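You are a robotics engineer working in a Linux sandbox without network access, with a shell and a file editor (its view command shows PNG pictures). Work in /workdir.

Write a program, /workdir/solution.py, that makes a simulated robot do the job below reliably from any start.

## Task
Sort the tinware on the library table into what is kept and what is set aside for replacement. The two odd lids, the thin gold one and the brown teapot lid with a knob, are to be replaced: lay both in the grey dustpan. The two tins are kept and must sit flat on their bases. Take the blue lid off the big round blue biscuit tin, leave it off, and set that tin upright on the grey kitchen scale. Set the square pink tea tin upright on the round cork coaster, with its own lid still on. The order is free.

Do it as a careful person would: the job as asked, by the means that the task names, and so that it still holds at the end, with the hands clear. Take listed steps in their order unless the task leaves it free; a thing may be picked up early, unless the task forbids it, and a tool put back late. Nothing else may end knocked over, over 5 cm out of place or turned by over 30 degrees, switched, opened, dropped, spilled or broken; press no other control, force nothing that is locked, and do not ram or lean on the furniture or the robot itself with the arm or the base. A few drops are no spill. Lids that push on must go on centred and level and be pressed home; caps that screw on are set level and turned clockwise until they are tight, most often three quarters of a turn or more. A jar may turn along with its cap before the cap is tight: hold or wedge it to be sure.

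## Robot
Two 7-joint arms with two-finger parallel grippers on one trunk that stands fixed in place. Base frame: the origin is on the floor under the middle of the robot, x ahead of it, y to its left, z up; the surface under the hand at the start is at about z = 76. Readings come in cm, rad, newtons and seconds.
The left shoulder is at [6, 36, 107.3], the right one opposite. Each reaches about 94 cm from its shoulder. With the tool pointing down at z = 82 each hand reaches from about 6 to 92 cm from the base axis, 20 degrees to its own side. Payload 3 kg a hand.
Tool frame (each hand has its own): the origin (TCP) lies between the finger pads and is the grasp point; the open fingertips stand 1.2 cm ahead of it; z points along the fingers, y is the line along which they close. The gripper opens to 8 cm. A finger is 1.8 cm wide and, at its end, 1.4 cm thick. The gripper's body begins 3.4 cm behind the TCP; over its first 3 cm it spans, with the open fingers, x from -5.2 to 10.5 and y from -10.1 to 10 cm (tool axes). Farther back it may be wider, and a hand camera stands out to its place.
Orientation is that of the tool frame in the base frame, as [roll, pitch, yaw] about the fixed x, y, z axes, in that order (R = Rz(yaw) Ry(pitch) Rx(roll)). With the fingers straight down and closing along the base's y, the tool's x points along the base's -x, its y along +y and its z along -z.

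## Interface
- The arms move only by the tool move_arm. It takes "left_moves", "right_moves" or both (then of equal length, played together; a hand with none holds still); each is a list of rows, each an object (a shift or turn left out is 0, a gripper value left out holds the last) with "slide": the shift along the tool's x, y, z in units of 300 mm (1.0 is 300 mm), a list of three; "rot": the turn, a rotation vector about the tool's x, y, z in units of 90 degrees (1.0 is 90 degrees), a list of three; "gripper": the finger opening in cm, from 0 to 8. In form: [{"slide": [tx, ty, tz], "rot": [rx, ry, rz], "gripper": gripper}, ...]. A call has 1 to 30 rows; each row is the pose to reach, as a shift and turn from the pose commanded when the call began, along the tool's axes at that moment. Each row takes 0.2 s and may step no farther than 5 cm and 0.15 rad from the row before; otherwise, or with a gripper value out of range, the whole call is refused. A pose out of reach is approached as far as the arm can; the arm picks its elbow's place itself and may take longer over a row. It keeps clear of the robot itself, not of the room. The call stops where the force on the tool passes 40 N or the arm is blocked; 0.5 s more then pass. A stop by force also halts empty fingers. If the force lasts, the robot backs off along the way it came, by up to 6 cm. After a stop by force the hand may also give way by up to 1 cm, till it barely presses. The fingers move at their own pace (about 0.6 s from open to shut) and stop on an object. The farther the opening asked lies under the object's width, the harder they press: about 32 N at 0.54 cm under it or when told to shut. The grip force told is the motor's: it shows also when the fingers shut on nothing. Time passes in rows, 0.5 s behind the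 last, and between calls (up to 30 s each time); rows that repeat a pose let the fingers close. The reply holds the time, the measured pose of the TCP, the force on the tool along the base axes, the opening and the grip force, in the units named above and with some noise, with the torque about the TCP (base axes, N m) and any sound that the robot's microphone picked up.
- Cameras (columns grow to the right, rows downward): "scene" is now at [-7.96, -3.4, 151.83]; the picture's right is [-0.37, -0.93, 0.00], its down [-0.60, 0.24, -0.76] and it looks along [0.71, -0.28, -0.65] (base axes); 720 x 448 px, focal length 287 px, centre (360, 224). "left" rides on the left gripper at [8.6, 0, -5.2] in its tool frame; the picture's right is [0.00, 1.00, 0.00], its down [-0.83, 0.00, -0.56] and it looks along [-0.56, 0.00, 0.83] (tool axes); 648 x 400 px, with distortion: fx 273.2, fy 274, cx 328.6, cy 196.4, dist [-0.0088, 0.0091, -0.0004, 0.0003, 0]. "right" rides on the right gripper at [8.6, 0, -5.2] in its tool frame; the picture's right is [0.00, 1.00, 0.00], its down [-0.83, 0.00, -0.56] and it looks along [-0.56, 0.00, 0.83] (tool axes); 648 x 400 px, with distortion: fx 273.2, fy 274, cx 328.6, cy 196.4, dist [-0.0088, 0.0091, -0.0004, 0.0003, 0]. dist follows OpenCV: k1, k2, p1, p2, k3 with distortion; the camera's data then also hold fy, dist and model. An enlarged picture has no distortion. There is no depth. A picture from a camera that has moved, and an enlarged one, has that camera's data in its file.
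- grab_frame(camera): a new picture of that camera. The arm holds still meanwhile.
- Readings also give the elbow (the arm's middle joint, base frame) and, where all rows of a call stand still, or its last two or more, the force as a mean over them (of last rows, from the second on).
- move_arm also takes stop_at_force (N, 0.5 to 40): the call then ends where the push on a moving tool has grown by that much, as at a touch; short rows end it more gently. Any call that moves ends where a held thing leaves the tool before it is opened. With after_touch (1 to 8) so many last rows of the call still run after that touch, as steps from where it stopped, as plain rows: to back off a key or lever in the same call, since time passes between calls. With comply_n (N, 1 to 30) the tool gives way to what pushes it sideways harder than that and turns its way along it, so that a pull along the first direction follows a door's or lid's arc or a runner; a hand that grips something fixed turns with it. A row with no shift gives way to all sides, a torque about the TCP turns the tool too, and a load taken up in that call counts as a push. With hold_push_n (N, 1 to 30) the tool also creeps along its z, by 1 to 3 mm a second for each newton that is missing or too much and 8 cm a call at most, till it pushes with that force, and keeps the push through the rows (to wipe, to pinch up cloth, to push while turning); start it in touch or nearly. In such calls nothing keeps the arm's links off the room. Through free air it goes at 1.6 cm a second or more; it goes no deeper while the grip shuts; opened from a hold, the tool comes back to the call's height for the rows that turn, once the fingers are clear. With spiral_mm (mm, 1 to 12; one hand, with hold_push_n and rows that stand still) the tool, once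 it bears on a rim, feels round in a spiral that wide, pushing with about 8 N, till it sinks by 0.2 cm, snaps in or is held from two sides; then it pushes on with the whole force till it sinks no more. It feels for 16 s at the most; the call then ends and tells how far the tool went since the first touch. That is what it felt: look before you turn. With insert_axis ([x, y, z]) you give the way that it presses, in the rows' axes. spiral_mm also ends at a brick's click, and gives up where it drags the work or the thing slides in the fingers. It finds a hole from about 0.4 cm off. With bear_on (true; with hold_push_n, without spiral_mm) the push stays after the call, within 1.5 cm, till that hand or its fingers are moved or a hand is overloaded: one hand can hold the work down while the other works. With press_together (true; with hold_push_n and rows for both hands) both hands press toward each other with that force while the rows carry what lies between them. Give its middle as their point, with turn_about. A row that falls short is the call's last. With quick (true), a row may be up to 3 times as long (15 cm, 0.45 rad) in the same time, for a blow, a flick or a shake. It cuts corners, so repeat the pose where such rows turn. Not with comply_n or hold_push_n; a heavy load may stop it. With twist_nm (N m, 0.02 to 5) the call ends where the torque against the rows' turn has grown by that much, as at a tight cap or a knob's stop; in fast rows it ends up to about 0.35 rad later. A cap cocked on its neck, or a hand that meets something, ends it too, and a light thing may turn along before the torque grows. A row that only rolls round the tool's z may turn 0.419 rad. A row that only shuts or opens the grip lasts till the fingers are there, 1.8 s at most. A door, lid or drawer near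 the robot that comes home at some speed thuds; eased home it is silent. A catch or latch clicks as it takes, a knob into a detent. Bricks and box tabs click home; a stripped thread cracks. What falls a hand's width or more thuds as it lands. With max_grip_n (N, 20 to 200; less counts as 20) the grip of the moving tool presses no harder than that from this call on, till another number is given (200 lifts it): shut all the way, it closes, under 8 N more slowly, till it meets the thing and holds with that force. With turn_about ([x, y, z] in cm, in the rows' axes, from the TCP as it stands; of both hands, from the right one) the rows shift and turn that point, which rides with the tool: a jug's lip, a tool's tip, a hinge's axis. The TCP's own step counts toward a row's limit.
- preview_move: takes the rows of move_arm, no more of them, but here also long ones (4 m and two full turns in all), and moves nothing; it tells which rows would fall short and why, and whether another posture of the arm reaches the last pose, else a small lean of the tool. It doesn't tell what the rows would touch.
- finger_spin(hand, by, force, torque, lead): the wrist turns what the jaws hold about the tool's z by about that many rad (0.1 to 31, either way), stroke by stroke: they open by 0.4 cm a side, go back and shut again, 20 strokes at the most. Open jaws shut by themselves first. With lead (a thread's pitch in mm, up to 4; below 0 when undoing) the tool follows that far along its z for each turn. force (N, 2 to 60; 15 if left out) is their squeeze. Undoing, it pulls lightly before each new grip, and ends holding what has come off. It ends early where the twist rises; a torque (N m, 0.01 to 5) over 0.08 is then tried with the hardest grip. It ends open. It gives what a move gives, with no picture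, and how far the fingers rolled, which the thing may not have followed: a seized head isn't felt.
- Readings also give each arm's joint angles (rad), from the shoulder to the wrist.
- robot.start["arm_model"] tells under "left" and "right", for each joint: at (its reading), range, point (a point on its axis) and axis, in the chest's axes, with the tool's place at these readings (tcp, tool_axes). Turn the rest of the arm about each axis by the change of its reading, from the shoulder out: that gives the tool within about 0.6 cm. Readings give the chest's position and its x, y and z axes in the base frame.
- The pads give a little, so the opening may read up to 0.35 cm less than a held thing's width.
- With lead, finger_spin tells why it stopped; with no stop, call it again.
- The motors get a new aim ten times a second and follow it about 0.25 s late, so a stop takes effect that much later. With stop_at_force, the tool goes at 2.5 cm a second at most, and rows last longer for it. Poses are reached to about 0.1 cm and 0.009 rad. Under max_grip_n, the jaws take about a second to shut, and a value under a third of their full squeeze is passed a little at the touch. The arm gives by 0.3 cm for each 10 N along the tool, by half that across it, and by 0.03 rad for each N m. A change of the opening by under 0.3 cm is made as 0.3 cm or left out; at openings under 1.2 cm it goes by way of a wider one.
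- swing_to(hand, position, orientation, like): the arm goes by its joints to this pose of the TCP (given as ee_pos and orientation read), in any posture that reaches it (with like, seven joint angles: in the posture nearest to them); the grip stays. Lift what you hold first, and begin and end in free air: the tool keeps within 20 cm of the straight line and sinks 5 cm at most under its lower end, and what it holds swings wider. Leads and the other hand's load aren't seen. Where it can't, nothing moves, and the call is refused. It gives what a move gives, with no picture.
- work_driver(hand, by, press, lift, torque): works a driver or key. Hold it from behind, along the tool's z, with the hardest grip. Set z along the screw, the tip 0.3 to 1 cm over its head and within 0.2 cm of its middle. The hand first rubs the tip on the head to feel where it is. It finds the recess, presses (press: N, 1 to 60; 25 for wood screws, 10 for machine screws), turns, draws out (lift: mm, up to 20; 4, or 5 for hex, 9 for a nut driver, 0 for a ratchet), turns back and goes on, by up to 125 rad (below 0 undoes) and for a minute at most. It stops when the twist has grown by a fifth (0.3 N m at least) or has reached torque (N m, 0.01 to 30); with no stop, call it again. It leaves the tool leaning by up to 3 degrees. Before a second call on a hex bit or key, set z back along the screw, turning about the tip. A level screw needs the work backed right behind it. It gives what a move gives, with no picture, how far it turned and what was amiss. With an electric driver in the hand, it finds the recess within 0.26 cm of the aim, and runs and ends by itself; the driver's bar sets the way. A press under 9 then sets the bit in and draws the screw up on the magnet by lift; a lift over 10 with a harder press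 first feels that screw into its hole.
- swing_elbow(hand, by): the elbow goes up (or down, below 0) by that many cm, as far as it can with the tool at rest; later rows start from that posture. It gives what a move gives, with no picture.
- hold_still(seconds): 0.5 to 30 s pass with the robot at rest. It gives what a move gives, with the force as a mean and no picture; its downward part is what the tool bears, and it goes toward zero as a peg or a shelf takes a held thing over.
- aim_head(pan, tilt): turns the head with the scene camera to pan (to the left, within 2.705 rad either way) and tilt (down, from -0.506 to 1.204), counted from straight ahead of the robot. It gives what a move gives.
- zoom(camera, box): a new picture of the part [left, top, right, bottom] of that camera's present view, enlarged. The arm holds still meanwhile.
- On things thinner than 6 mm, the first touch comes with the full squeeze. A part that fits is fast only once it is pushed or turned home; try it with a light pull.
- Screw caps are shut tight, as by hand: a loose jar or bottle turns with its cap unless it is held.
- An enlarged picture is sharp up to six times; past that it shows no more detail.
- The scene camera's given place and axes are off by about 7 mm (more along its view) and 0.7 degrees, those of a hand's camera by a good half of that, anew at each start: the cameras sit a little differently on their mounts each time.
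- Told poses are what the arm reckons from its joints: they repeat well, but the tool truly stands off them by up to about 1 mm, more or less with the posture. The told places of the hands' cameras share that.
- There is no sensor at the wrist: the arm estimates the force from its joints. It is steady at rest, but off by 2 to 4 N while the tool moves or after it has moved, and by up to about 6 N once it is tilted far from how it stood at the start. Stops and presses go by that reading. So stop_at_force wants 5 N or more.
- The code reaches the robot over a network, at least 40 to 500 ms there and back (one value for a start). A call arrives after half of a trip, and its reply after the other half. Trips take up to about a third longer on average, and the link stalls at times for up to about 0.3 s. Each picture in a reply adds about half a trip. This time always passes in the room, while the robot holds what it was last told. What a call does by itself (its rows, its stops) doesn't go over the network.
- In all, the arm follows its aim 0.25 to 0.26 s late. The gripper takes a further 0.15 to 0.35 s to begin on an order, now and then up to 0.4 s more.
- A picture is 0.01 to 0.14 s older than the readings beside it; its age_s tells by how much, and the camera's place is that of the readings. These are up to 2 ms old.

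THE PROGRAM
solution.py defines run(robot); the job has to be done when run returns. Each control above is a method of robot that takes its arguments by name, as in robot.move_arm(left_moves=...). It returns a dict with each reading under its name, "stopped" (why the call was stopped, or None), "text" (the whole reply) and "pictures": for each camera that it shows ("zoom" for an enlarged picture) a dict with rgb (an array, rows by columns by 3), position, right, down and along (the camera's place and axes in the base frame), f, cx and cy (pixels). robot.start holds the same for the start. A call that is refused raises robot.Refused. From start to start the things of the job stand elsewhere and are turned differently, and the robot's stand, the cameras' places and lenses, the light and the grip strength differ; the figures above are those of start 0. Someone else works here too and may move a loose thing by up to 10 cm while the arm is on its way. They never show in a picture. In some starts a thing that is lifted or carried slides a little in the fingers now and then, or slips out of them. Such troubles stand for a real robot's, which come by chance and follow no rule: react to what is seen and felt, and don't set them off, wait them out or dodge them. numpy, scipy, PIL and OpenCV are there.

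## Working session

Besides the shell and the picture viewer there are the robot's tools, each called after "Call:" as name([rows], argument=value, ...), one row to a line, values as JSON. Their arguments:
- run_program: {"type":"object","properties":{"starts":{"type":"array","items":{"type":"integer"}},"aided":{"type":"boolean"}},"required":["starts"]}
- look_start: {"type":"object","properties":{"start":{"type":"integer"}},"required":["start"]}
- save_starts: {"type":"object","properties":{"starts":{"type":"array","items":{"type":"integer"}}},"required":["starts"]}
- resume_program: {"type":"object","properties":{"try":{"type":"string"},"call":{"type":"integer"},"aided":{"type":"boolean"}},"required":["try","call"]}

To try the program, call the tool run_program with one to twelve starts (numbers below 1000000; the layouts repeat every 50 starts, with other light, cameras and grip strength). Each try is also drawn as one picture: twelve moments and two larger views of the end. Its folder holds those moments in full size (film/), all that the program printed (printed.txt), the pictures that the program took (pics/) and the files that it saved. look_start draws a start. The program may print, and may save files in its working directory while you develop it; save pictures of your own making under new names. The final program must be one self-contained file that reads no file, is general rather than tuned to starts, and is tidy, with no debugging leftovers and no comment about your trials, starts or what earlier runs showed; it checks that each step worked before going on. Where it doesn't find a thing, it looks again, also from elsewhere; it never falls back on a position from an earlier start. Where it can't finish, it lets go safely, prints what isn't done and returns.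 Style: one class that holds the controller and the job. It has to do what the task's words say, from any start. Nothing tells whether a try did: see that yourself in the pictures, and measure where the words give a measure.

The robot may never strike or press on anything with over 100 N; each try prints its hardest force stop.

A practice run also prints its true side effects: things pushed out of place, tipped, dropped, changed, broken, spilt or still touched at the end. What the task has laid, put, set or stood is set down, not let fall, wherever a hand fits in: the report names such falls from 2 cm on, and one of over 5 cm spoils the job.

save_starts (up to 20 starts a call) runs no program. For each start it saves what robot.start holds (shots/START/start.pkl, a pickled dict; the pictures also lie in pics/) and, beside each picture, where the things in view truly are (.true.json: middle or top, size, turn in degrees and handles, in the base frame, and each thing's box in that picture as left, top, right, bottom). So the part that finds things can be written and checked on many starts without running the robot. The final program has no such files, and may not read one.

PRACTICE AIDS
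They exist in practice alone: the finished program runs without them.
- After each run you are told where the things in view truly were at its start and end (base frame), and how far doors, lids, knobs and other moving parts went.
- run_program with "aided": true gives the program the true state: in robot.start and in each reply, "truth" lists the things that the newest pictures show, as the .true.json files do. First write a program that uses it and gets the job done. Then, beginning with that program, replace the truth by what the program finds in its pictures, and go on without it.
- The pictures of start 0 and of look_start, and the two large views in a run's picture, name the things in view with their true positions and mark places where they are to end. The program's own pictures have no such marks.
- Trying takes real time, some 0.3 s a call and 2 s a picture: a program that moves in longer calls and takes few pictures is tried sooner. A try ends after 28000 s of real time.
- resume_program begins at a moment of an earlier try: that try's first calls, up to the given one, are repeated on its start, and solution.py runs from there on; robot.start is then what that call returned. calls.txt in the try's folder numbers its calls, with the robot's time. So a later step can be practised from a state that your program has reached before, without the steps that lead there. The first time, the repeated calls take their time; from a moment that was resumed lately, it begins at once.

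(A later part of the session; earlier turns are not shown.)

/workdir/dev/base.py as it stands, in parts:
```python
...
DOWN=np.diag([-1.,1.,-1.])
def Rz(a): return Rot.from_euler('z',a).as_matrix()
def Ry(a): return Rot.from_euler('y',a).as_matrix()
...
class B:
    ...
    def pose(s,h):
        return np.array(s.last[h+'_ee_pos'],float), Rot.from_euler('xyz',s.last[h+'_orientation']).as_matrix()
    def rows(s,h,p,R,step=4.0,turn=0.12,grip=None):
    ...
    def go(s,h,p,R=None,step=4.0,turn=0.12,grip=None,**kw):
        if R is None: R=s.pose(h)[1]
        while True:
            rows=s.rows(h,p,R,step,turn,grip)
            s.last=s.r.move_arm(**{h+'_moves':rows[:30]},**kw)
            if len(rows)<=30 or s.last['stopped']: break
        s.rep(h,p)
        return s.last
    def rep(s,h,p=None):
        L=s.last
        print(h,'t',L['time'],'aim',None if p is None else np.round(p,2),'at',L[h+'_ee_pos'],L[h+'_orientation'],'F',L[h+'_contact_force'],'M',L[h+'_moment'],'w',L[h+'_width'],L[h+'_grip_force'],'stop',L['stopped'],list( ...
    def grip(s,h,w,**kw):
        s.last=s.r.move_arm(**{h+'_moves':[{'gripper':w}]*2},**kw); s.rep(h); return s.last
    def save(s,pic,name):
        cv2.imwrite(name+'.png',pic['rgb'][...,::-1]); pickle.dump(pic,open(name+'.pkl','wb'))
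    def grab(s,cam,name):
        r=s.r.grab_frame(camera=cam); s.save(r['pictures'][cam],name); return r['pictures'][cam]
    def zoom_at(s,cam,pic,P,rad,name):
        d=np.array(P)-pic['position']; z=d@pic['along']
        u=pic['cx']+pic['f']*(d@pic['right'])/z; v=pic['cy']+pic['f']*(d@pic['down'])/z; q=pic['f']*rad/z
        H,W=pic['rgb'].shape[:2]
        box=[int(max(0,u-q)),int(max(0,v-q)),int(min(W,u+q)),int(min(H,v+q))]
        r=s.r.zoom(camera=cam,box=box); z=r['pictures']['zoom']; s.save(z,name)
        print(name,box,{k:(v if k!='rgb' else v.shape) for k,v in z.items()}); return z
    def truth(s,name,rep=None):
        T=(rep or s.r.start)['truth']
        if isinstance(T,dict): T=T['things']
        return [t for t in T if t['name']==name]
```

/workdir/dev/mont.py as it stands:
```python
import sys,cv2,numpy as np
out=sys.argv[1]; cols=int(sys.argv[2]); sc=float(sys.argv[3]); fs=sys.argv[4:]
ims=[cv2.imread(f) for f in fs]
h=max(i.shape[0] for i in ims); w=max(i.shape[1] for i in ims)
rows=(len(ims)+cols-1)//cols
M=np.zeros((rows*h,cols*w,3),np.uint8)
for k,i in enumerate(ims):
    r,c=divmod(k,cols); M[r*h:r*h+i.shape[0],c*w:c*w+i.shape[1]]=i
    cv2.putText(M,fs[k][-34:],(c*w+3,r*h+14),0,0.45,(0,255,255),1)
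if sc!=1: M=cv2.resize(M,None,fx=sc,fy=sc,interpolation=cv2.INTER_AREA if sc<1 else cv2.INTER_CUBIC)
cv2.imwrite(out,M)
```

View /workdir/dev/m1.png

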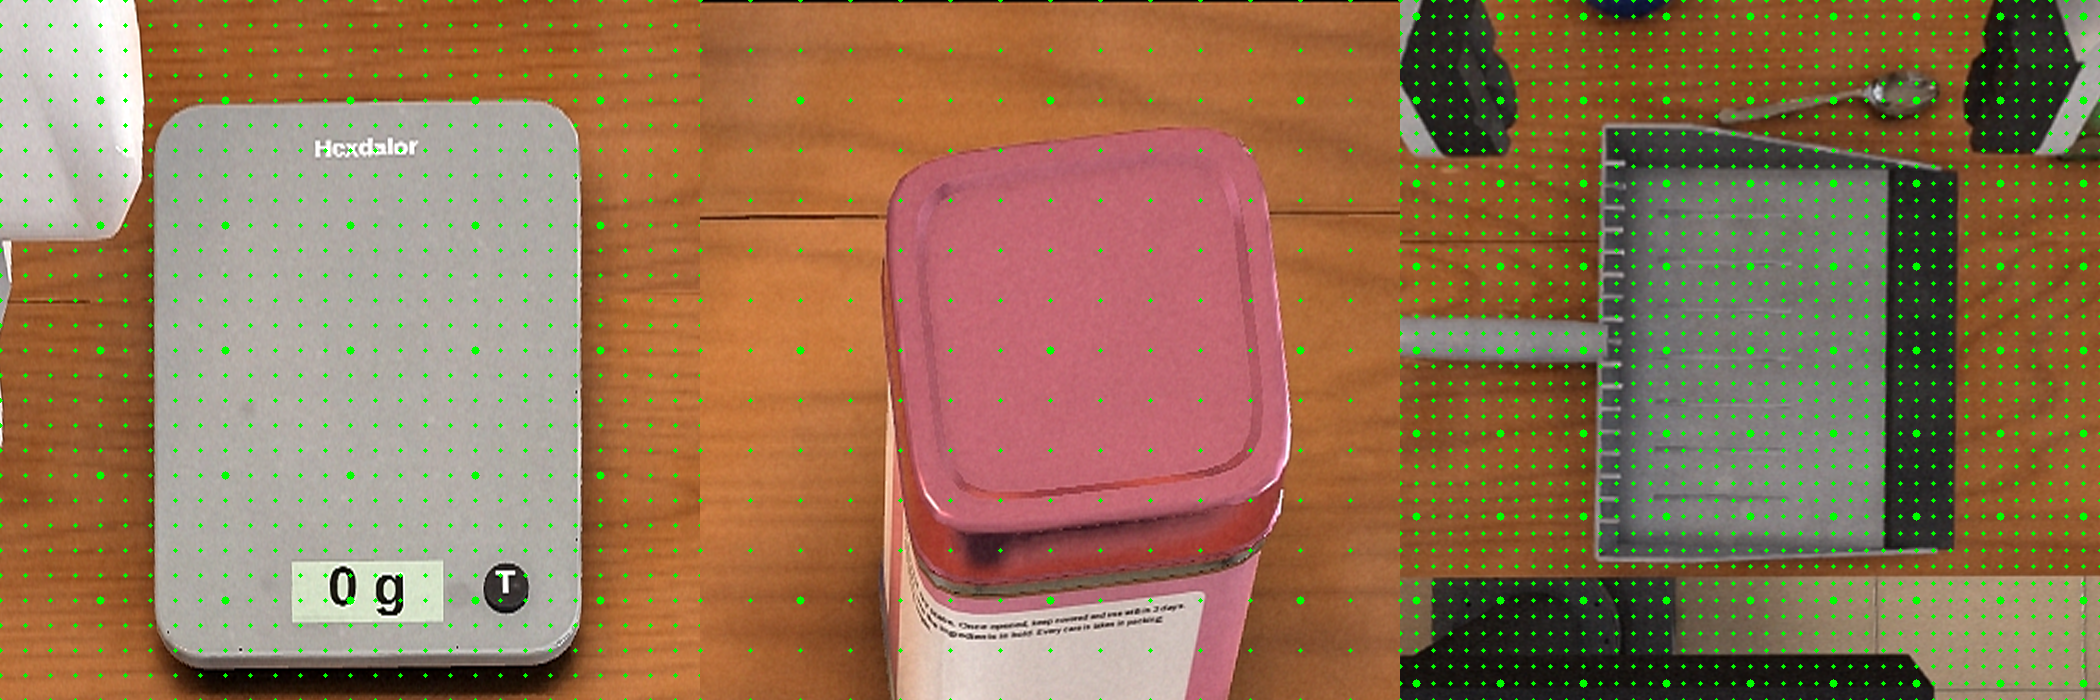

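```bash
cd /workdir; R=runs/004_start3; grep -E '^(left|right) t|wax' $R/printed.txt | cut -c1-250 | sed 's/the commanded pose now.*//' | head -44; python3 dev/mont.py dev/m1.png 3 0.9 $R/{hand_side,hand_front,g0,g1,g3,g4,t1,t2,b2}.png
```

```text
left t 4.1 aim [44. 39. 80.] at [43.96, 39.0, 79.95] [-3.138, 0.0, -3.14] F [1.7, -1.4, 0.6] M [0.18, 0.1, 0.03] w 7.99 0.0 stop None []
left t 6.1 aim [44. 39. 76.] at [44.0, 39.03, 77.26] [-3.14, 0.0, -3.14] F [1.8, -1.3, 0.6] M [0.1, 0.2, -0.04] w 7.99 0.3 stop stopped in row 1 (left hand): the force on the tool passed its limit at 40 N (the readings are from after the stop); the c
left t 7.3 aim None at [44.01, 39.02, 77.26] [-3.14, 0.0, -3.14] F [1.8, -1.6, 0.5] M [0.17, 0.21, -0.02] w 7.99 0.1 stop None []
left t 8.8 aim [44. 39. 80.] at [44.0, 38.98, 80.0] [-3.14, -0.005, 3.142] F [2.1, 0.1, 0.8] M [-0.09, 0.26, 0.02] w 2.41 0.0 stop None []
left t 10.9 aim [44. 39. 76.] at [43.97, 39.0, 77.26] [-3.14, 0.002, -3.141] F [0.6, -0.6, 0.7] M [-0.07, 0.08, 0.03] w 2.41 0.1 stop stopped in row 2 (left hand): the force on the tool changed by as much as was asked; 
left t 12.1 aim None at [43.97, 38.99, 77.25] [-3.14, 0.004, -3.141] F [0.6, -0.8, 1.3] M [-0.03, 0.08, 0.1] w 2.41 0.1 stop None []
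left t 13.5 aim [44. 39. 80.] at [44.04, 38.99, 79.94] [-3.14, -0.002, 3.141] F [1.4, -1.2, 0.0] M [0.04, 0.23, 0.01] w 0.0 22.1 stop None []
left t 15.5 aim [44. 39. 76.] at [44.02, 38.99, 77.37] [3.141, 0.002, -3.142] F [1.8, 0.0, 2.0] M [-0.14, 0.11, -0.03] w 0.0 0.0 stop stopped in row 1 (left hand): the force on the tool passed its limit at 40 N (the readings are from after the stop);
left t 16.7 aim None at [43.99, 39.01, 77.23] [-3.14, 0.0, -3.142] F [0.7, 0.3, 0.9] M [-0.26, 0.29, 0.03] w 0.0 0.1 stop None []
left t 18.7 aim [44. 39. 90.] at [44.0, 38.98, 90.0] [3.14, -0.003, -3.141] F [0.9, -0.8, 0.5] M [-0.06, 0.15, -0.03] w 7.99 0.1 stop None []
left t 22.2 aim [44. 39. 90.] at [44.05, 39.01, 89.98] [3.14, 0.0, -1.568] F [1.6, -1.4, 0.8] M [0.07, 0.13, -0.21] w 7.99 0.1 stop None []
left t 28.5 aim [44. 39. 90.] at [44.05, 39.09, 90.01] [-3.136, 0.607, 3.14] F [1.1, 0.2, 0.4] M [0.01, 0.06, -0.12] w 7.99 0.1 stop None []
left t 31.0 aim [ 44.  49. 105.] at [43.98, 48.85, 105.08] [3.138, -0.005, -3.136] F [1.5, -0.9, 1.0] M [0.07, 0.18, -0.1] w 7.99 0.1 stop None []
right t 33.7 aim [ 45.2    9.65 100.  ] at [45.22, 9.64, 100.01] [-3.14, -0.002, 3.138] F [-1.3, -2.8, -0.1] M [0.23, -0.17, -0.05] w 2.38 0.1 stop None []
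right t 35.3 aim [45.2   9.65 87.5 ] at [45.15, 9.68, 87.51] [3.138, 0.0, -3.137] F [-0.1, -1.3, 0.7] M [0.16, -0.06, -0.19] w 2.38 0.1 stop None []
right t 36.9 aim [45.2   9.65 85.  ] at [45.19, 9.7, 86.17] [3.138, 0.0, -3.137] F [0.5, -2.7, -0.1] M [0.34, -0.01, 0.01] w 2.38 0.0 stop stopped in row 1 (right hand): the force on the tool changed by as much as was asked; 
right t 37.8 aim [45.19  9.7  86.32] at [45.2, 9.7, 86.26] [-3.136, 0.0, 3.136] F [0.2, -2.1, 0.5] M [0.24, -0.05, -0.14] w 2.38 0.0 stop None []
right t 39.6 aim None at [45.2, 9.7, 86.27] [-3.138, 0.0, 3.138] F [-0.1, -2.0, 0.7] M [0.25, -0.07, -0.13] w 0.04 29.9 stop None []
right t 41.8 aim [45.19  9.7  90.17] at [45.24, 9.73, 90.28] [3.14, 0.0, -3.138] F [0.2, -2.0, -2.2] M [0.23, -0.04, -0.14] w 0.04 30.0 stop None []
right t 43.8 aim [45.19  9.7  95.  ] at [45.11, 9.63, 94.89] [3.14, 0.0, 3.138] F [-0.6, -0.3, -0.8] M [0.19, -0.06, -0.11] w 0.04 30.5 stop None []
right t 47.1 aim [ 43.   -41.25  95.  ] at [43.02, -41.3, 95.16] [3.14, 0.002, -3.14] F [-1.1, 0.4, -0.1] M [0.05, -0.04, -0.08] w 0.04 29.4 stop None []
right t 48.5 aim [ 43.   -41.25  81.  ] at [42.99, -41.28, 81.02] [-3.14, 0.002, 3.14] F [-1.5, -2.1, 0.6] M [0.2, -0.15, -0.05] w 0.04 29.7 stop None []
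right t 50.7 aim [ 43.   -41.25  76.5 ] at [43.02, -41.23, 78.12] [-3.138, 0.002, 3.141] F [0.9, -1.1, -1.3] M [0.11, 0.1, -0.11] w 0.04 29.5 stop stopped in row 2 (right hand): the force on the tool changed by as much as was asked; the commanded pos
right t 52.5 aim None at [43.03, -41.23, 78.14] [-3.138, 0.002, 3.141] F [1.2, -1.5, -1.2] M [0.16, 0.13, -0.1] w 2.02 0.1 stop None []
right t 54.2 aim [ 43.   -41.25  95.  ] at [43.0, -41.21, 94.98] [-3.138, -0.004, -3.142] F [-0.2, -1.8, -1.9] M [0.26, -0.01, -0.12] w 2.02 0.1 stop None []
[{'name': 'wax tin lid', 'centre': [43.1, -36.8, 76.8], 'size': [8.8, 8.8, 0.8], 'yaw': -92.0, 'tilt': 0, 'foot_top_z': [76.3, 77.2]}]
right t 57.5 aim [ 56.5 -14.2  95. ] at [56.55, -14.28, 95.12] [3.14, 0.0, 3.14] F [-0.5, -2.2, -0.4] M [0.25, -0.16, -0.18] w 5.04 0.0 stop None []
right t 59.0 aim [ 56.5 -14.2  79.6] at [56.51, -14.14, 79.73] [3.14, 0.0, 3.14] F [-1.1, -2.0, 1.3] M [0.23, -0.02, -0.08] w 5.04 0.0 stop None []
right t 61.4 aim None at [56.49, -14.1, 79.59] [3.139, 0.0, -3.136] F [0.4, -3.0, -0.1] M [0.15, 0.04, 0.01] w 1.91 30.0 stop None []
right t 63.2 aim [ 56.5 -14.2  95. ] at [56.48, -14.16, 94.99] [3.14, -0.005, 3.138] F [-1.5, -1.5, -3.5] M [0.17, -0.12, -0.05] w 1.91 29.7 stop None []
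right t 66.3 aim [ 33.  -36.9  95. ] at [32.99, -36.9, 94.92] [-3.138, 0.004, 3.14] F [-1.3, -0.6, -1.1] M [0.1, -0.06, -0.21] w 1.91 29.7 stop None []
right t 67.4 aim [ 33.  -36.9  82. ] at [33.05, -36.9, 91.22] [-3.14, 0.006, 3.14] F [-1.8, -0.8, 0.5] M [0.21, -0.1, 0.02] w 1.91 29.9 stop None []
right t 68.2 aim [ 33.  -36.9  78. ] at [33.04, -36.92, 91.18] [-3.14, 0.004, 3.14] F [-1.6, -0.9, 0.9] M [0.14, -0.04, 0.04] w 1.91 30.4 stop None []
right t 69.7 aim None at [33.04, -36.92, 91.18] [-3.14, 0.004, 3.14] F [-1.6, -0.8, 1.7] M [0.13, -0.05, 0.04] w 4.0 0.0 stop None []
right t 71.0 aim [ 33.  -36.9 100. ] at [33.01, -36.9, 99.98] [-3.14, 0.003, -3.134] F [1.1, -1.4, -0.3] M [0.08, -0.01, -0.11] w 4.0 0.0 stop None []
left t 74.5 aim [ 52.  15. 100.] at [51.97, 15.12, 99.98] [3.136, 0.0, -3.138] F [0.8, -0.9, 0.8] M [0.05, 0.08, -0.12] w 5.0 0.0 stop None []
left t 76.5 aim [52. 15. 89.] at [52.05, 14.87, 89.0] [-3.138, 0.0, 3.137] F [1.6, -0.2, 1.0] M [-0.05, 0.14, -0.03] w 5.0 0.0 stop None []
left t 78.8 aim [52. 15. 85.] at [52.03, 14.98, 86.1] [-3.14, -0.002, 3.137] F [0.5, -0.4, 2.2] M [-0.07, 0.05, -0.03] w 5.0 0.1 stop stopped in row 2 (left hand): the force on the tool changed by as much as was asked; 
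left t 79.7 aim [52.03 14.98 86.25] at [52.02, 14.97, 86.28] [-3.14, -0.002, -3.138] F [1.5, -0.6, 1.4] M [-0.01, 0.14, 0.05] w 5.0 0.1 stop None []
left t 81.6 aim None at [52.02, 15.0, 86.29] [-3.14, -0.002, -3.138] F [1.0, 1.6, 1.9] M [-0.15, 0.05, -0.08] w 2.02 30.0 stop None []
left t 82.8 aim [52.03 14.98 86.6 ] at [52.03, 14.91, 86.51] [-3.14, 0.007, -3.138] F [0.8, 1.5, 0.6] M [-0.05, 0.03, -0.03] w 2.02 30.5 stop None []
left t 84.0 aim None at [52.04, 14.91, 86.52] [-3.14, 0.007, -3.138] F [0.5, 1.1, 0.6] M [-0.06, 0.03, -0.03] w 2.02 30.0 stop None []
left t 85.1 aim [52.03 14.98 87.1 ] at [51.95, 14.97, 87.09] [-3.14, 0.0, 3.137] F [1.2, -1.7, -1.3] M [0.2, 0.0, -0.06] w 2.02 29.9 stop None []
left t 86.2 aim None at [51.99, 14.99, 87.1] [-3.14, -0.002, 3.137] F [0.8, -1.6, -0.4] M [0.19, 0.08, -0.07] w 2.02 29.9 stop None []
```

View /workdir/dev/m1.png

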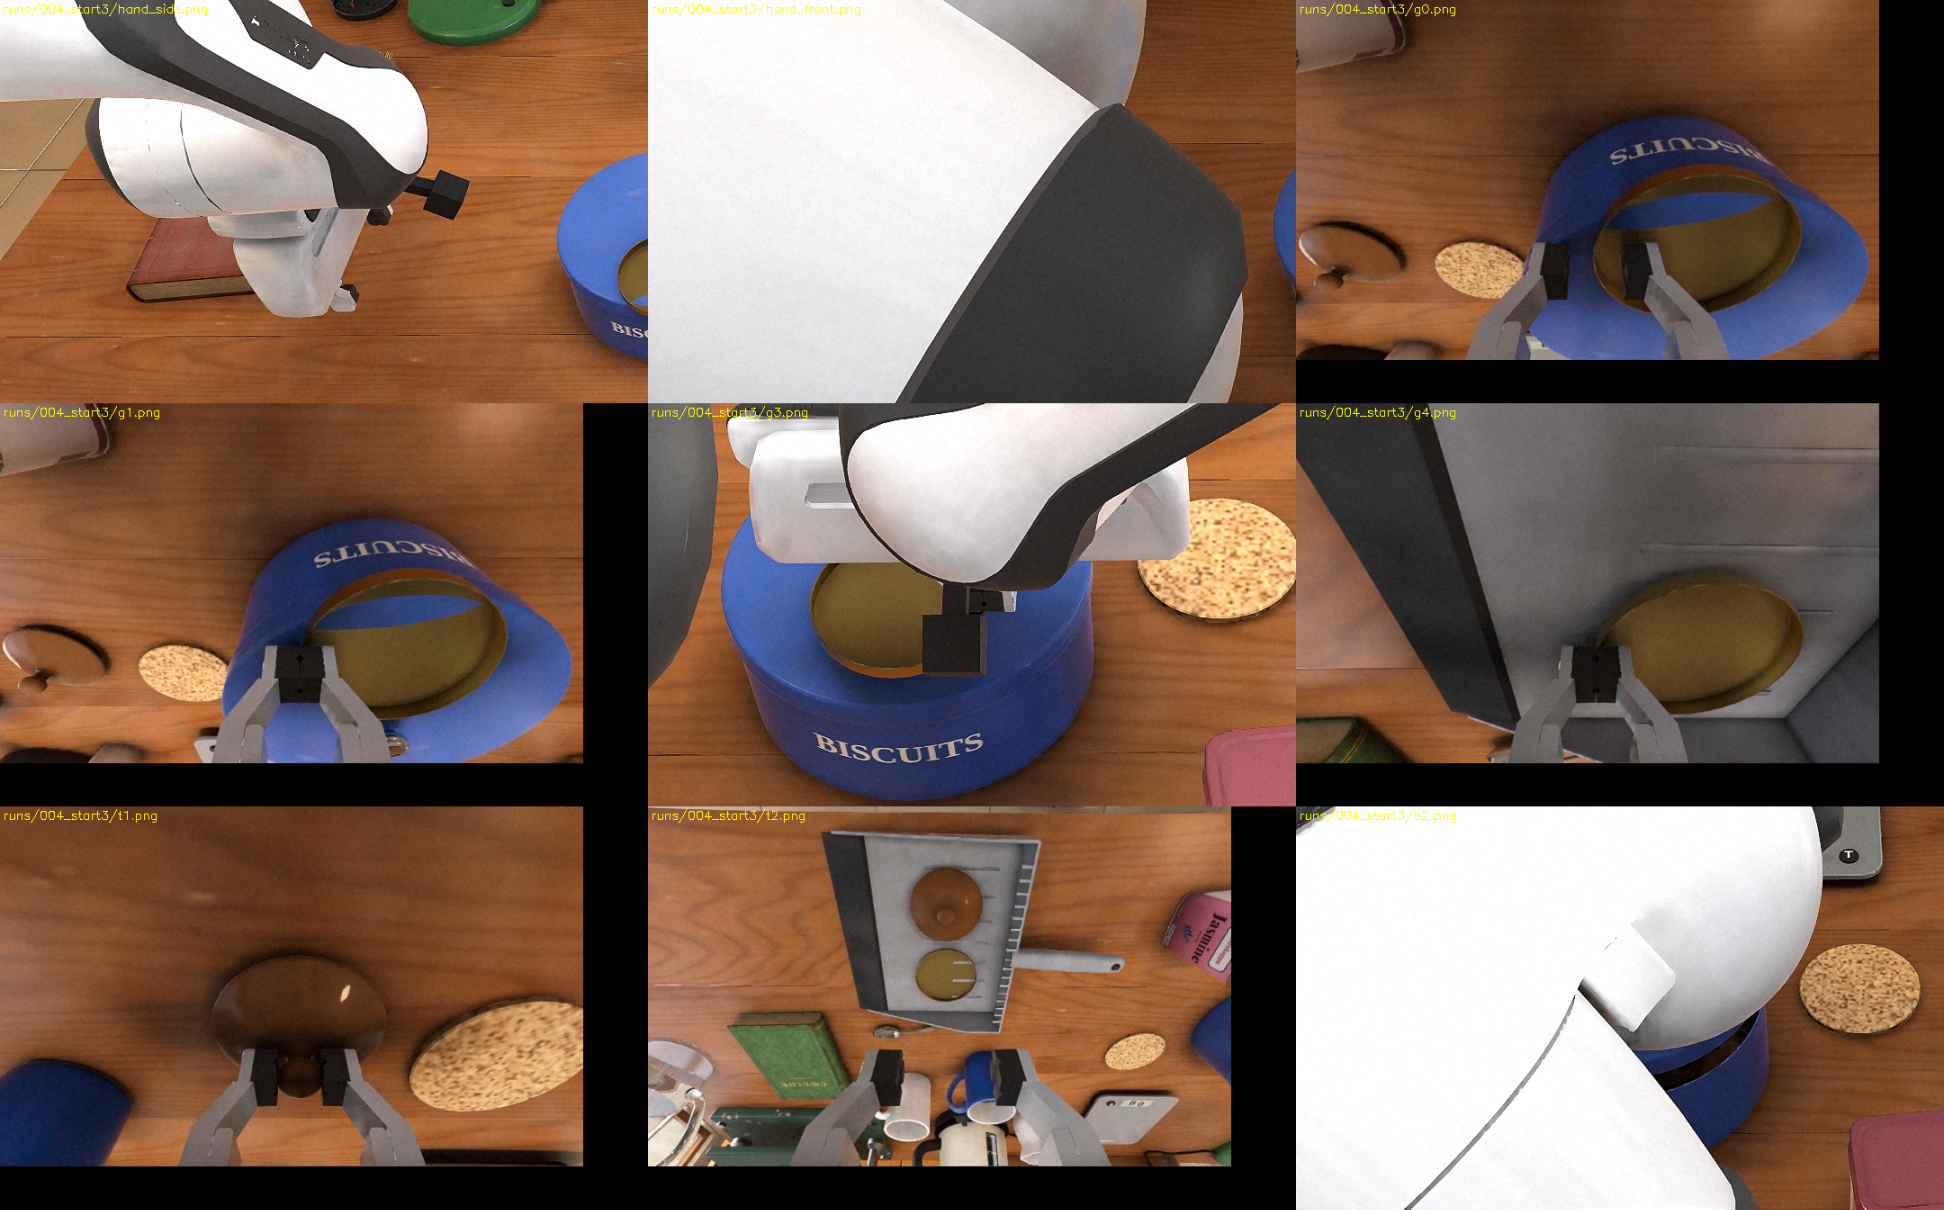

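```bash
cd /workdir; tail -3 runs/004_start3/calls.txt | cut -c1-200; sed -i "s/'stop',L\['stopped'\],list(L.get('pictures',{})))/'stop',(L['stopped'] or '')[:90])/" dev/base.py; cat dev/base.py > solution.py; cat >> solution.py <<'E'
def run(robot):
    b=B(robot)
    T=np.array([52,14.9,0]); spot=np.array([44,39,0.])
    b.go('left',spot+[0,0,90],DOWN)
    b.go('left',spot+[0,0,80.2],DOWN)
    b.go('left',spot+[0,0,78.5],DOWN,step=0.12,stop_at_force=5)
    b.grip('left',5)
    b.go('left',spot+[0,0,100],DOWN)
    b.go('left',T+[0,0,104],Ry(0.4)@DOWN)
    r=robot.grab_frame(camera='left'); b.save(r['pictures']['left'],'in1')
    print([t for t in r['truth'] if t['name'].startswith('bisc') or t['name']=='lid'])
    gp=T+[-9.7,0,0]; R=Rz(np.pi/2)@DOWN
    b.go('left',gp+[0,0,100],R,grip=3)
    pv=robot.preview_move(left_moves=[b.rows('left',p,RR,1e3,1e3)[0] for p,RR in [(gp+[0,0,83],R),(gp+[0,0,90],R),([85,0,90],R),([85,0,84],R),([10,30,84],R)]])
    print(pv)
    b.go('left',gp+[0,0,86.5],R)
    b.go('left',gp+[0,0,83.2],R,step=0.5,stop_at_force=6)
    b.grab('left','in2')
    b.grip('left',0,max_grip_n=200)
    b.go('left',gp+[0,0,86.5],R,step=0.5)
    b.last=robot.hold_still(seconds=0.5); b.rep('left')
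    r=robot.grab_frame(camera='left'); b.save(r['pictures']['left'],'in3')
    print([t for t in r['truth'] if t['name'].startswith('biscuit tin')])
    gq=np.array([84.8-9.7,4,0])
    b.go('left',gp+[20,0,86.5],R,step=2)
    b.go('left',gq+[0,0,86.5],R,step=2)
    r=robot.grab_frame(camera='left'); b.save(r['pictures']['left'],'in4')
    print([t for t in r['truth'] if t['name'].startswith('biscuit tin')])
    b.go('left',gq+[0,0,84],R,step=0.12,stop_at_force=6)
    b.grip('left',3)
    b.go('left',gq+[0,0,95],R)
    b.go('left',[45,40,105],DOWN,grip=8)
    pic=b.grab('scene','s_all'); b.zoom_at('scene',pic,[84,4,80],18,'in5')
    t=np.array([34.9,-4.9,0]); R=Rz(np.radians(6))@DOWN
    b.go('right',t+[0,0,100],R,grip=8)
    b.grab('right','tea0')
    b.go('right',t+[0,0,89.5],R)
    b.go('right',t+[0,0,84.6],R,step=0.17,stop_at_force=5)
    b.grab('right','tea1')
    b.go('right',t+[0,0,92],R)
    ax=R[:,0]
    b.go('right',t+6*ax+[0,0,92],R)
    b.go('right',t+6*ax+[0,0,84.5],R,step=0.5,stop_at_force=5)
    b.grab('right','tea2')
    b.go('right',t+[0,0,84.5],R,step=0.25,stop_at_force=5)
    b.grab('right','tea3')
    b.grip('right',0,max_grip_n=30)
    b.go('right',t+[0,0,87],R,step=0.5)
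    b.last=robot.hold_still(seconds=0.5); b.rep('right')
    r=robot.grab_frame(camera='right'); b.save(r['pictures']['right'],'tea4')
    print([t for t in r['truth'] if t['name'] in('tea tin','lid')])
E
```

```text
62 91.5 s hold_still
63 91.7 s grab_frame
64 91.9 s zoom
```

Call:
resume_program(try="runs/004_start3", call=62, aided=true)

```text
start 3: the program ran to its end; ended at 157 s after 40 calls; force stops 2, the hardest at 40 N; side effects: tea tin is still touched; teapot lid was dropped, not set down; teapot lid was let fall 11 cm into its place; picture: runs/005_start3/film.png
truly, at the start (base frame, cm): wax tin lid middle [45.2, 14.0, 85.2], turned -90.0 degrees; dustpan top [38.0, -36.9, 76.5], turned -91.0 degrees; teapot lid middle [56.5, -14.2, 78.0], turned -4.0 degrees; biscuit tin middle [52.0, 15.0, 80.2], turned -90.0 degrees; kitchen scale pan top [84.8, 4.0, 77.8], turned -90.0 degrees; tea tin middle [34.9, -4.9, 81.6], turned 6.0 degrees; coaster middle [59.8, -2.2, 76.3], turned 85.0 degrees; lid middle [52.0, 15.0, 84.8], turned -90.0 degrees; mug middle [64.0, -31.0, 80.7], turned -70.0 degrees; lid middle [34.9, -4.9, 86.7], turned 6.0 degrees; dustpan middle [38.1, -33.1, 79.2], turned -91.0 degrees; teaspoon middle [54.0, -42.0, 76.7], turned -85.0 degrees; mug middle [69.0, -45.0, 80.7], turned -120.0 degrees; kettle lid middle [87.4, -30.6, 97.5], turned to -0.0 degrees (shut 0.0, open 82.0); kettle switch middle [76.7, -33.1, 79.8], turned to 0.0 degrees (shut 0.0, open 14.0); milk jug middle [80.0, -16.0, 81.0], turned 90.0 degrees
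truly, at the end (base frame, cm): wax tin lid middle [43.1, -36.8, 76.8], turned -92.0 degrees; dustpan top [38.0, -36.9, 76.5], turned -91.0 degrees; teapot lid middle [33.2, -36.9, 78.4], turned -4.0 degrees; biscuit tin middle [84.5, 3.9, 82.0], turned -90.0 degrees; tea tin middle [35.0, -4.8, 84.1], turned 6.0 degrees; coaster middle [59.8, -2.2, 76.3], turned 85.0 degrees; lid middle [35.0, -4.8, 89.2], turned 6.0 degrees; middle table drawer middle [41.1, -5.0, 65.3], slid to 0.0 (shut 0.0, open 28.1); lid middle [44.0, 39.0, 77.7], turned -90.0 degrees; dustpan middle [38.1, -33.1, 79.2], turned -91.0 degrees; mug middle [64.0, -31.0, 80.7], turned -70.0 degrees; kitchen scale tare button middle [74.4, -1.5, 77.9], slid to -0.0 (shut 0.0, open 0.2)
truly, parts that move: kettle lid turns from 0 (shut) to 82 (open) degrees: -0 at the start, -0 to -0 on the way, -0 at the end; kettle switch turns from 0 (shut) to 14 (open) degrees: 0 at the start, 0 to 0 on the way, 0 at the end; left table drawer slides from 0 (shut) to 281 (open) mm: 0 at the start, 0 to 0 on the way, 0 at the end; middle table drawer slides from 0 (shut) to 281 (open) mm: 0 at the start, 0 to 0 on the way, 0 at the end; kitchen scale tare button slides from 0 (shut) to 2 (open) mm: -0 at the start, -0 to -0 on the way, -0 at the end; right table drawer slides from 0 (shut) to 281 (open) mm: 0 at the start, 0 to 0 on the way, 0 at the end
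 0.09] w 2.99 0.1 stop 
left t 129.6 aim [75.1  4.  95. ] at [75.19, 4.0, 94.98] [3.138, 0.0, -1.573] F [0.6, -1.1, 1.0] M [0.09, 0.27, 0.0] w 2.99 0.2 stop 
left t 133.1 aim [ 45  40 105] at [44.9, 39.87, 105.07] [3.138, 0.003, -3.14] F [0.4, -0.6, 1.9] M [-0.01, 0.03, -0.12] w 7.99 0.1 stop 
in5 [289, 94, 405, 209] {'position': array([ -8.03,   0.  , 150.59]), 'right': array([ 8.e-04, -1.e+00,  0.e+00]), 'down': array([-7.506e-01, -6.000e-04, -6.607e-01]), 'along': array([ 6.607e-01,  5.000e-04, -7.506e-01]), 'f': 1423.0, 'cx': 410.6, 'cy': 506.4, 'age_s': 0.047, 'rgb': (448, 720, 3)}
right t 136.2 aim [ 34.9  -4.9 100. ] at [34.91, -4.9, 99.98] [-3.14, -0.002, -3.037] F [-0.6, -2.7, -0.8] M [0.17, 0.0, -0.18] w 7.99 0.1 stop 
right t 137.7 aim [34.9 -4.9 89.5] at [34.92, -4.9, 89.58] [3.14, -0.001, -3.038] F [-0.8, -1.5, 1.0] M [0.16, 0.0, -0.03] w 7.99 0.0 stop 
right t 140.0 aim [34.9 -4.9 84.6] at [34.92, -4.87, 88.51] [-3.14, 0.0, -3.038] F [-0.6, -2.0, 1.4] M [0.28, 0.11, 0.04] w 7.99 0.0 stop stopped in row 8 (right hand): the force on the tool changed by as much as was asked; the 
right t 141.2 aim [34.9 -4.9 92. ] at [34.88, -4.86, 91.97] [-3.141, 0.0, -3.037] F [-0.1, -1.7, -0.1] M [0.16, -0.02, -0.15] w 7.99 0.1 stop 
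right t 142.3 aim [28.93 -5.53 92.  ] at [29.03, -5.59, 91.96] [-3.141, 0.002, -3.038] F [0.5, -1.3, -0.6] M [0.08, 0.05, -0.16] w 7.99 0.1 stop 
right t 146.0 aim [28.93 -5.53 84.5 ] at [28.83, -5.52, 84.55] [-3.141, 0.0, -3.038] F [-0.1, -1.3, 1.5] M [0.12, 0.02, -0.04] w 7.99 0.0 stop 
right t 151.9 aim [34.9 -4.9 84.5] at [34.88, -4.85, 84.53] [-3.141, 0.0, -3.038] F [-1.8, -2.7, 0.5] M [0.17, -0.09, -0.14] w 7.99 0.1 stop 
right t 153.7 aim None at [34.87, -4.88, 84.52] [3.133, 0.0, -3.033] F [-0.5, -2.4, 1.2] M [0.35, 0.04, -0.02] w 7.38 29.7 stop 
right t 155.4 aim [34.9 -4.9 87. ] at [34.89, -4.87, 86.93] [3.142, -0.002, -3.031] F [0.5, -1.9, -4.4] M [0.12, 0.05, -0.15] w 7.38 29.7 stop 
right t 156.6 aim None at [34.97, -4.9, 86.95] [3.142, -0.002, -3.033] F [-0.1, -2.7, -3.2] M [0.2, -0.08, -0.15] w 7.38 29.8 stop 
[{'name': 'tea tin', 'centre': [35.0, -4.8, 84.1], 'size': [7.4, 7.4, 11.3], 'yaw': 6.0, 'tilt': 1, 'foot_top_z': [78.4, 89.8]}, {'name': 'lid', 'centre': [35.0, -4.8, 89.2], 'size': [8.2, 8.2, 1.8], 'yaw': 6.0, 'tilt': 1, 'foot_top_z': [88.2, 90.1]}, {'name': 'lid', 'centre': [44.0, 39.0, 77.7], 'size': [20.2, 20.2, 3.4], 'yaw': -90.0, 'tilt': 0, 'foot_top_z': [76.0, 79.4], 'handles': [[44.0, 39.0, 78.9]]}]
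```

```bash
cd /workdir; R=runs/005_start3; head -24 $R/printed.txt | cut -c1-900; python3 dev/mont.py dev/m1.png 3 0.9 $R/{in1,in2,in3,in4,in5,tea0,tea2,tea3,tea4}.png
```

```text
left t 93.5 aim [44. 39. 90.] at [44.0, 38.98, 89.92] [-3.138, -0.002, 3.142] F [1.2, -0.9, 0.5] M [-0.02, 0.1, -0.11] w 2.02 30.7 stop 
left t 94.8 aim [44.  39.  80.2] at [44.11, 38.99, 80.23] [-3.138, 0.007, 3.138] F [0.6, -1.2, 0.9] M [-0.01, 0.06, 0.05] w 2.02 29.7 stop 
left t 97.9 aim [44.  39.  78.5] at [44.02, 39.0, 79.2] [3.14, -0.002, 3.138] F [-0.8, -0.4, 2.0] M [0.03, -0.03, 0.21] w 2.02 30.1 stop stopped in row 12 (left hand): the force on the tool changed by as much as was asked; the 
left t 99.5 aim None at [44.02, 39.0, 79.2] [3.14, -0.002, 3.138] F [-0.1, -0.2, 1.6] M [-0.09, -0.02, 0.14] w 5.0 0.1 stop 
left t 101.4 aim [ 44.  39. 100.] at [43.89, 38.98, 100.02] [3.138, 0.0, 3.141] F [1.2, -0.1, 1.4] M [0.1, 0.25, 0.03] w 5.0 0.0 stop 
left t 103.5 aim [ 52.   14.9 104. ] at [52.05, 14.9, 104.07] [3.141, -0.399, -3.138] F [0.9, -0.6, 1.3] M [0.0, 0.21, 0.12] w 5.0 0.0 stop 
[{'name': 'biscuit tin', 'centre': [52.0, 14.9, 80.2], 'size': [19.6, 19.6, 8.5], 'yaw': -90.0, 'tilt': 0, 'foot_top_z': [76.0, 84.5]}, {'name': 'biscuit', 'centre': [52.2, 19.2, 78.4], 'size': [8.5, 8.5, 1.4], 'yaw': 10.0, 'tilt': 4, 'foot_top_z': [77.2, 79.5]}, {'name': 'biscuit', 'centre': [51.8, 10.2, 78.3], 'size': [8.5, 8.5, 1.3], 'yaw': 60.0, 'tilt': 5, 'foot_top_z': [77.2, 79.5]}, {'name': 'biscuit', 'centre': [52.0, 10.4, 77.1], 'size': [8.5, 8.5, 1.4], 'yaw': -40.0, 'tilt': 0, 'foot_top_z': [76.4, 77.8]}, {'name': 'biscuit', 'centre': [52.0, 19.4, 77.1], 'size': [8.5, 8.5, 1.3], 'yaw': -90.0, 'tilt': 0, 'foot_top_z': [76.4, 77.7]}, {'name': 'lid', 'centre': [34.9, -4.9, 86.7], 'size': [8.2, 8.2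, 1.8], 'yaw': 6.0, 'tilt': 0, 'foot_top_z': [85.8, 87.6]}, {'name': 'lid', 'centre': [44.0, 39.0, 77.7], 'size': [20.2, 20.2, 3.4], 'yaw': -90.0, 'tilt': 0, 'foot_top_z': [76.0, 79.4], '
left t 107.4 aim [ 42.3  14.9 100. ] at [42.42, 14.91, 100.0] [3.14, -0.002, -1.567] F [0.4, -1.1, 1.7] M [0.27, -0.1, 0.01] w 3.02 0.0 stop 
{'stopped': None, 'text': 'left hand would fall short: row 3, 4, 5 (row 3: the arm is stretched; short by 6.3 cm and 0.0 rad; no clear posture reaches the last pose from here)', 'left hand would fall short': 'row 3, 4, 5 (row 3: the arm is stretched; short by 6.3 cm and 0.0 rad; no clear posture reaches the last pose from here)', 'truth': [{'name': 'wax tin lid', 'centre': [43.1, -36.8, 76.8], 'size': [8.8, 8.8, 0.8], 'yaw': -92.0, 'tilt': 0, 'foot_top_z': [76.3, 77.2]}, {'name': 'dustpan', 'top': [38.0, -36.9, 76.5], 'size': [14.3, 20.2], 'yaw': -91.0}, {'name': 'teapot lid', 'centre': [33.2, -36.9, 78.4], 'size': [8.6, 8.6, 4.0], 'yaw': -4.0, 'tilt': 0, 'foot_top_z': [76.3, 80.4], 'handles': [[33.2, -36.8, 79.9]]}, {'name': 'biscuit tin', 'centre': [52.0, 14.9, 80.2], 'size': [19.6, 19.6, 8.5], 'yaw': -90.0, 'tilt': 0, 'foot_top_z': [76.0, 84.5]}, {'name': 'kitchen scale pan', 'top': [
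left t 109.0 aim [42.3 14.9 86.5] at [42.29, 14.85, 86.45] [-3.14, 0.0, -1.578] F [0.3, -1.3, 2.7] M [0.12, 0.08, 0.06] w 3.02 0.0 stop 
left t 111.1 aim [42.3 14.9 83.2] at [42.31, 14.92, 83.18] [-3.138, 0.002, -1.569] F [-0.1, -0.3, 0.3] M [-0.06, 0.05, 0.16] w 3.02 0.1 stop 
left t 113.1 aim None at [42.3, 14.92, 83.2] [3.142, 0.0, -1.571] F [-0.2, -0.7, 0.3] M [0.05, 0.09, 0.03] w 0.29 30.0 stop 
left t 115.2 aim [42.3 14.9 86.5] at [42.3, 14.97, 86.49] [3.138, 0.0, -1.567] F [1.0, -1.1, -4.0] M [-0.05, 0.55, 0.02] w 0.29 30.4 stop 
left t 116.4 aim None at [42.3, 14.95, 86.49] [3.138, 0.0, -1.567] F [0.8, -1.3, -3.8] M [-0.04, 0.55, 0.01] w 0.29 29.8 stop 
[{'name': 'biscuit tin', 'centre': [51.7, 14.9, 83.4], 'size': [19.6, 19.6, 8.5], 'yaw': -90.0, 'tilt': 1, 'foot_top_z': [78.9, 87.8]}]
left t 119.6 aim [62.3 14.9 86.5] at [62.32, 14.92, 86.56] [3.142, -0.002, -1.567] F [0.1, 0.0, -4.1] M [-0.22, 0.58, -0.02] w 0.29 30.2 stop 
left t 122.2 aim [75.1  4.  86.5] at [75.0, 3.94, 86.53] [-3.136, 0.0, -1.574] F [0.6, -0.6, -5.0] M [0.05, 0.68, 0.13] w 0.29 29.1 stop 
[{'name': 'biscuit tin', 'centre': [84.3, 3.9, 83.4], 'size': [19.6, 19.6, 8.5], 'yaw': -90.0, 'tilt': 1, 'foot_top_z': [79.0, 87.9]}]
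left t 126.7 aim [75.1  4.  84. ] at [75.06, 3.95, 85.0] [-3.138, -0.002, -1.572] F [-0.1, 0.1, -3.5] M [-0.15, 0.33, -0.02] w 0.29 30.1 stop stopped in row 17 (left hand): the force on the tool changed by as much as was asked; the 
left t 128.3 aim None at [75.09, 3.95, 84.99] [-3.138, -0.002, -1.572] F [0.3, -0.6, 0.8] M [-0.13, 0.09, 0.09] w 2.99 0.1 stop 
left t 129.6 aim [75.1  4.  95. ] at [75.19, 4.0, 94.98] [3.138, 0.0, -1.573] F [0.6, -1.1, 1.0] M [0.09, 0.27, 0.0] w 2.99 0.2 stop 
left t 133.1 aim [ 45  40 105] at [44.9, 39.87, 105.07] [3.138, 0.003, -3.14] F [0.4, -0.6, 1.9] M [-0.01, 0.03, -0.12] w 7.99 0.1 stop 
in5 [289, 94, 405, 209] {'position': array([ -8.03,   0.  , 150.59]), 'right': array([ 8.e-04, -1.e+00,  0.e+00]), 'down': array([-7.506e-01, -6.000e-04, -6.607e-01]), 'along': array([ 6.607e-01,  5.000e-04, -7.506e-01]), 'f': 1423.0, 'cx': 410.6, 'cy': 506.4, 'age_s': 0.047, 'rgb': (448, 720, 3)}
right t 136.2 aim [ 34.9  -4.9 100. ] at [34.91, -4.9, 99.98] [-3.14, -0.002, -3.037] F [-0.6, -2.7, -0.8] M [0.17, 0.0, -0.18] w 7.99 0.1 stop 
```

View /workdir/dev/m1.png

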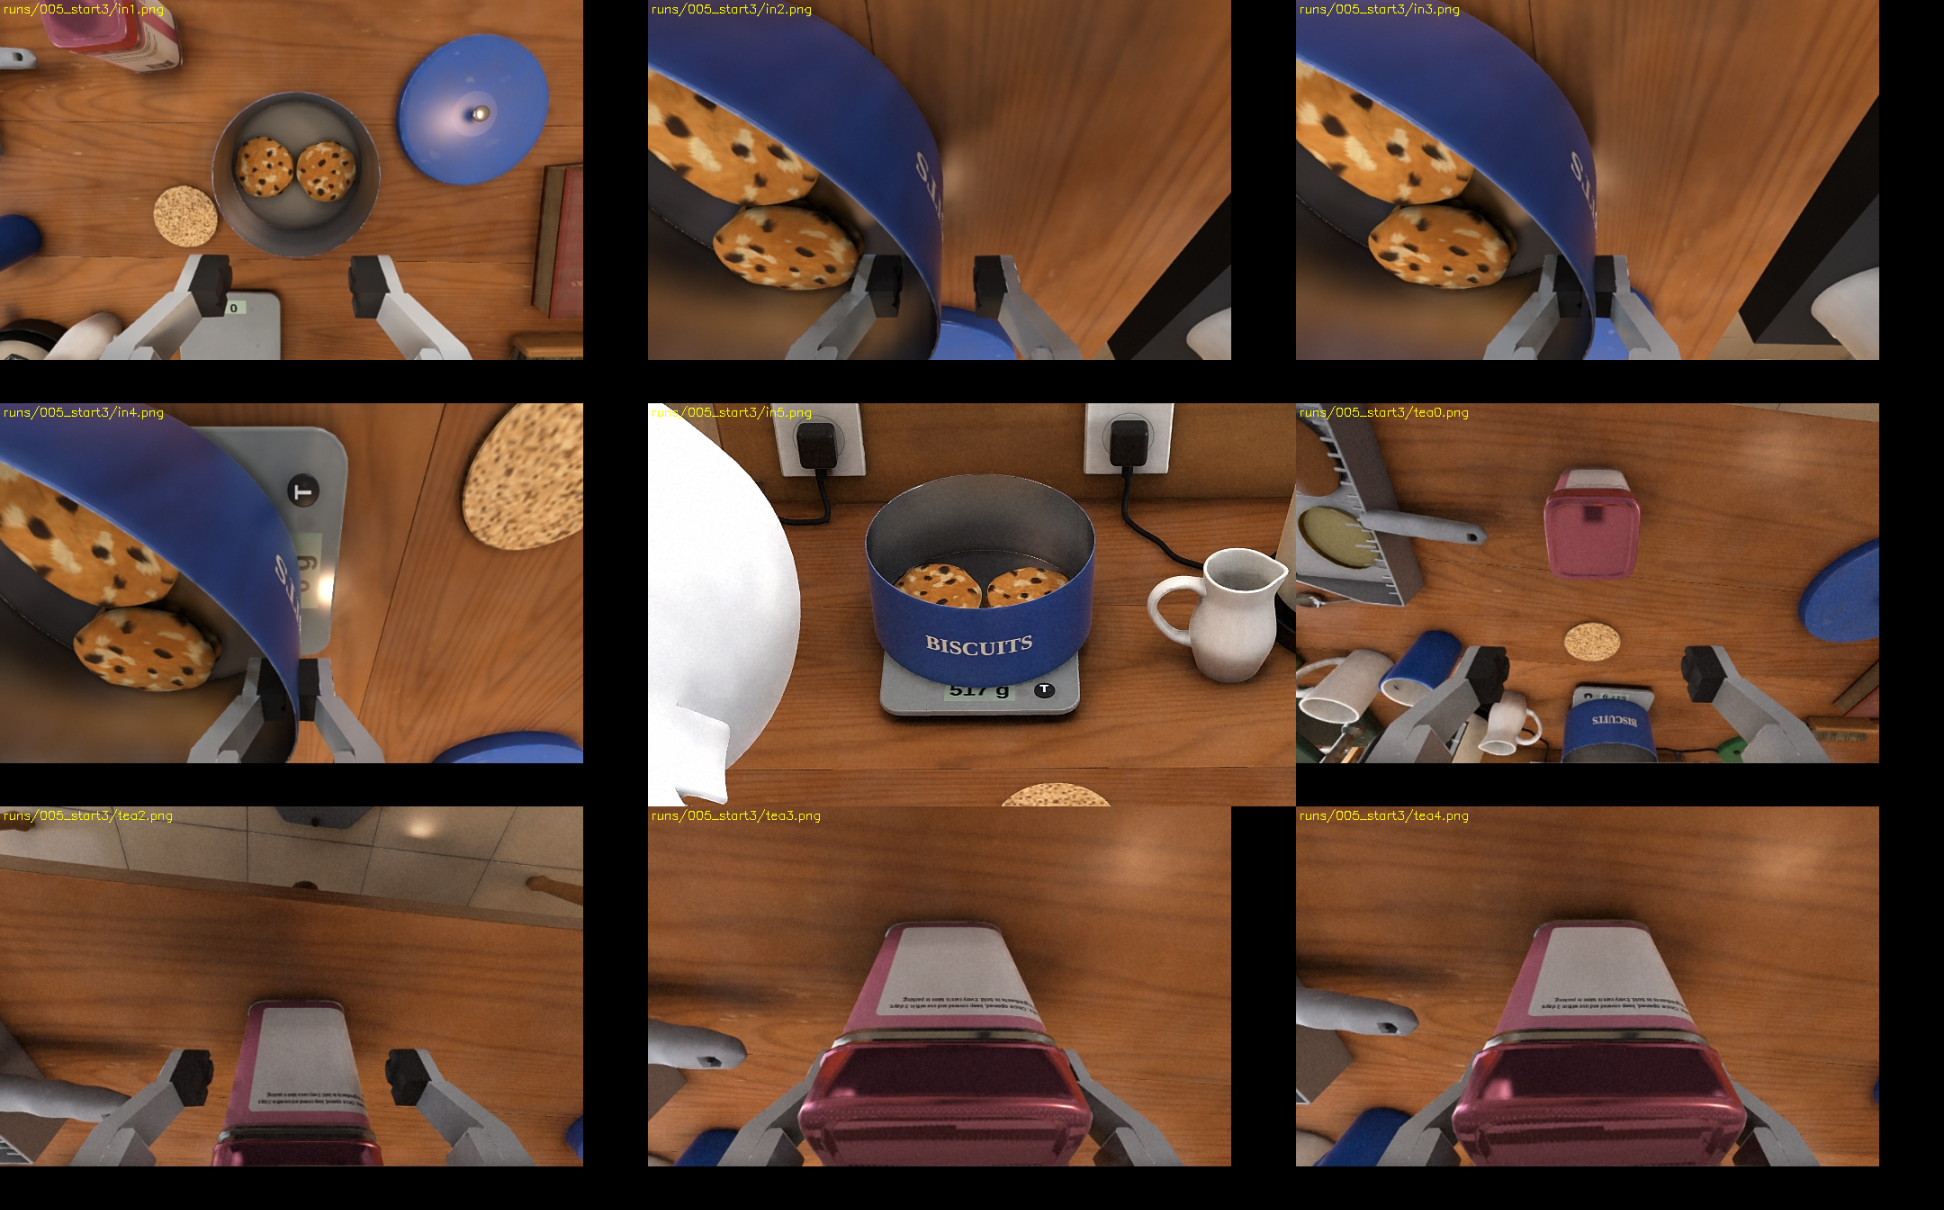

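```bash
cd /workdir; cat dev/base.py > solution.py; cat >> solution.py <<'E'
def run(robot):
    b=B(robot); b.rep=lambda *a: None
    b.go('left',[38,50,112],DOWN)
    robot.aim_head(pan=0.0,tilt=0.85)
    for hand,sy in (('right',-36),):
      b.go(hand,[45,-30,100],DOWN)
      for az in (0,0.4):
        for yaw,tilt in ((0,0),(1.57,0),(-1.57,0),(0,0.35)):
            out=[]
            for d in (24,27,30,33,36):
                p=np.array([6+d*np.cos(az),sy+d*np.sin(az),0]); R=Rz(az+yaw)@Ry(tilt)@DOWN
                pv=robot.preview_move(**{hand+'_moves':[b.rows(hand,p+[0,0,z],R,1e3,1e3)[0] for z in (100,90,84,78)]})
                out.append(pv['text'][:46].replace('right hand would fall short','X'))
            print(az,yaw,tilt,out)
    print(pv['text'])
    def tea():
        r=robot.grab_frame(camera='scene'); t=b.truth('tea tin',r)[0]; return t
    t=tea()
    for z,dy,dyaw in [(84.5,0,0),(84.2,0,0),(84.0,0,0),(84.8,0,0),(85.1,0,0),(85.4,0,0),(84.6,0.2,0),(84.6,-0.35,0),(84.6,0.5,0),(84.6,0,4),(84.6,-0.8,0)]:
        c=np.array([t['centre'][0],t['centre'][1],0]); R=Rz(np.radians(t['yaw']+dyaw))@DOWN; ax=R[:,0]; c=c+dy*R[:,1]
        b.go('right',c+6.2*ax+[0,0,92],R,grip=8)
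        b.go('right',c+6.2*ax+[0,0,z],R,step=2)
        L=b.go('right',c+[0,0,z],R,step=0.3,stop_at_force=5); s=L['stopped']; p=b.pose('right')[0]
        t1=b.truth('tea tin',L)
        b.go('right',c+6.2*ax+[0,0,z],R,step=0.5)
        b.go('right',c+6.2*ax+[0,0,92],R)
        b.go('right',[45,-30,100],DOWN)
        t2=tea(); print(z,dy,dyaw,'stop',bool(s),np.round(R.T@(p-c),2),L['right_contact_force'],t['centre'],t['yaw'],'in',[(q['centre'],q['yaw'],q['tilt']) for q in t1],'->',t2['centre'],t2['yaw'],t2['tilt']); t=t2
        if t['tilt']>20: break
E
```

```text
(no output)
```

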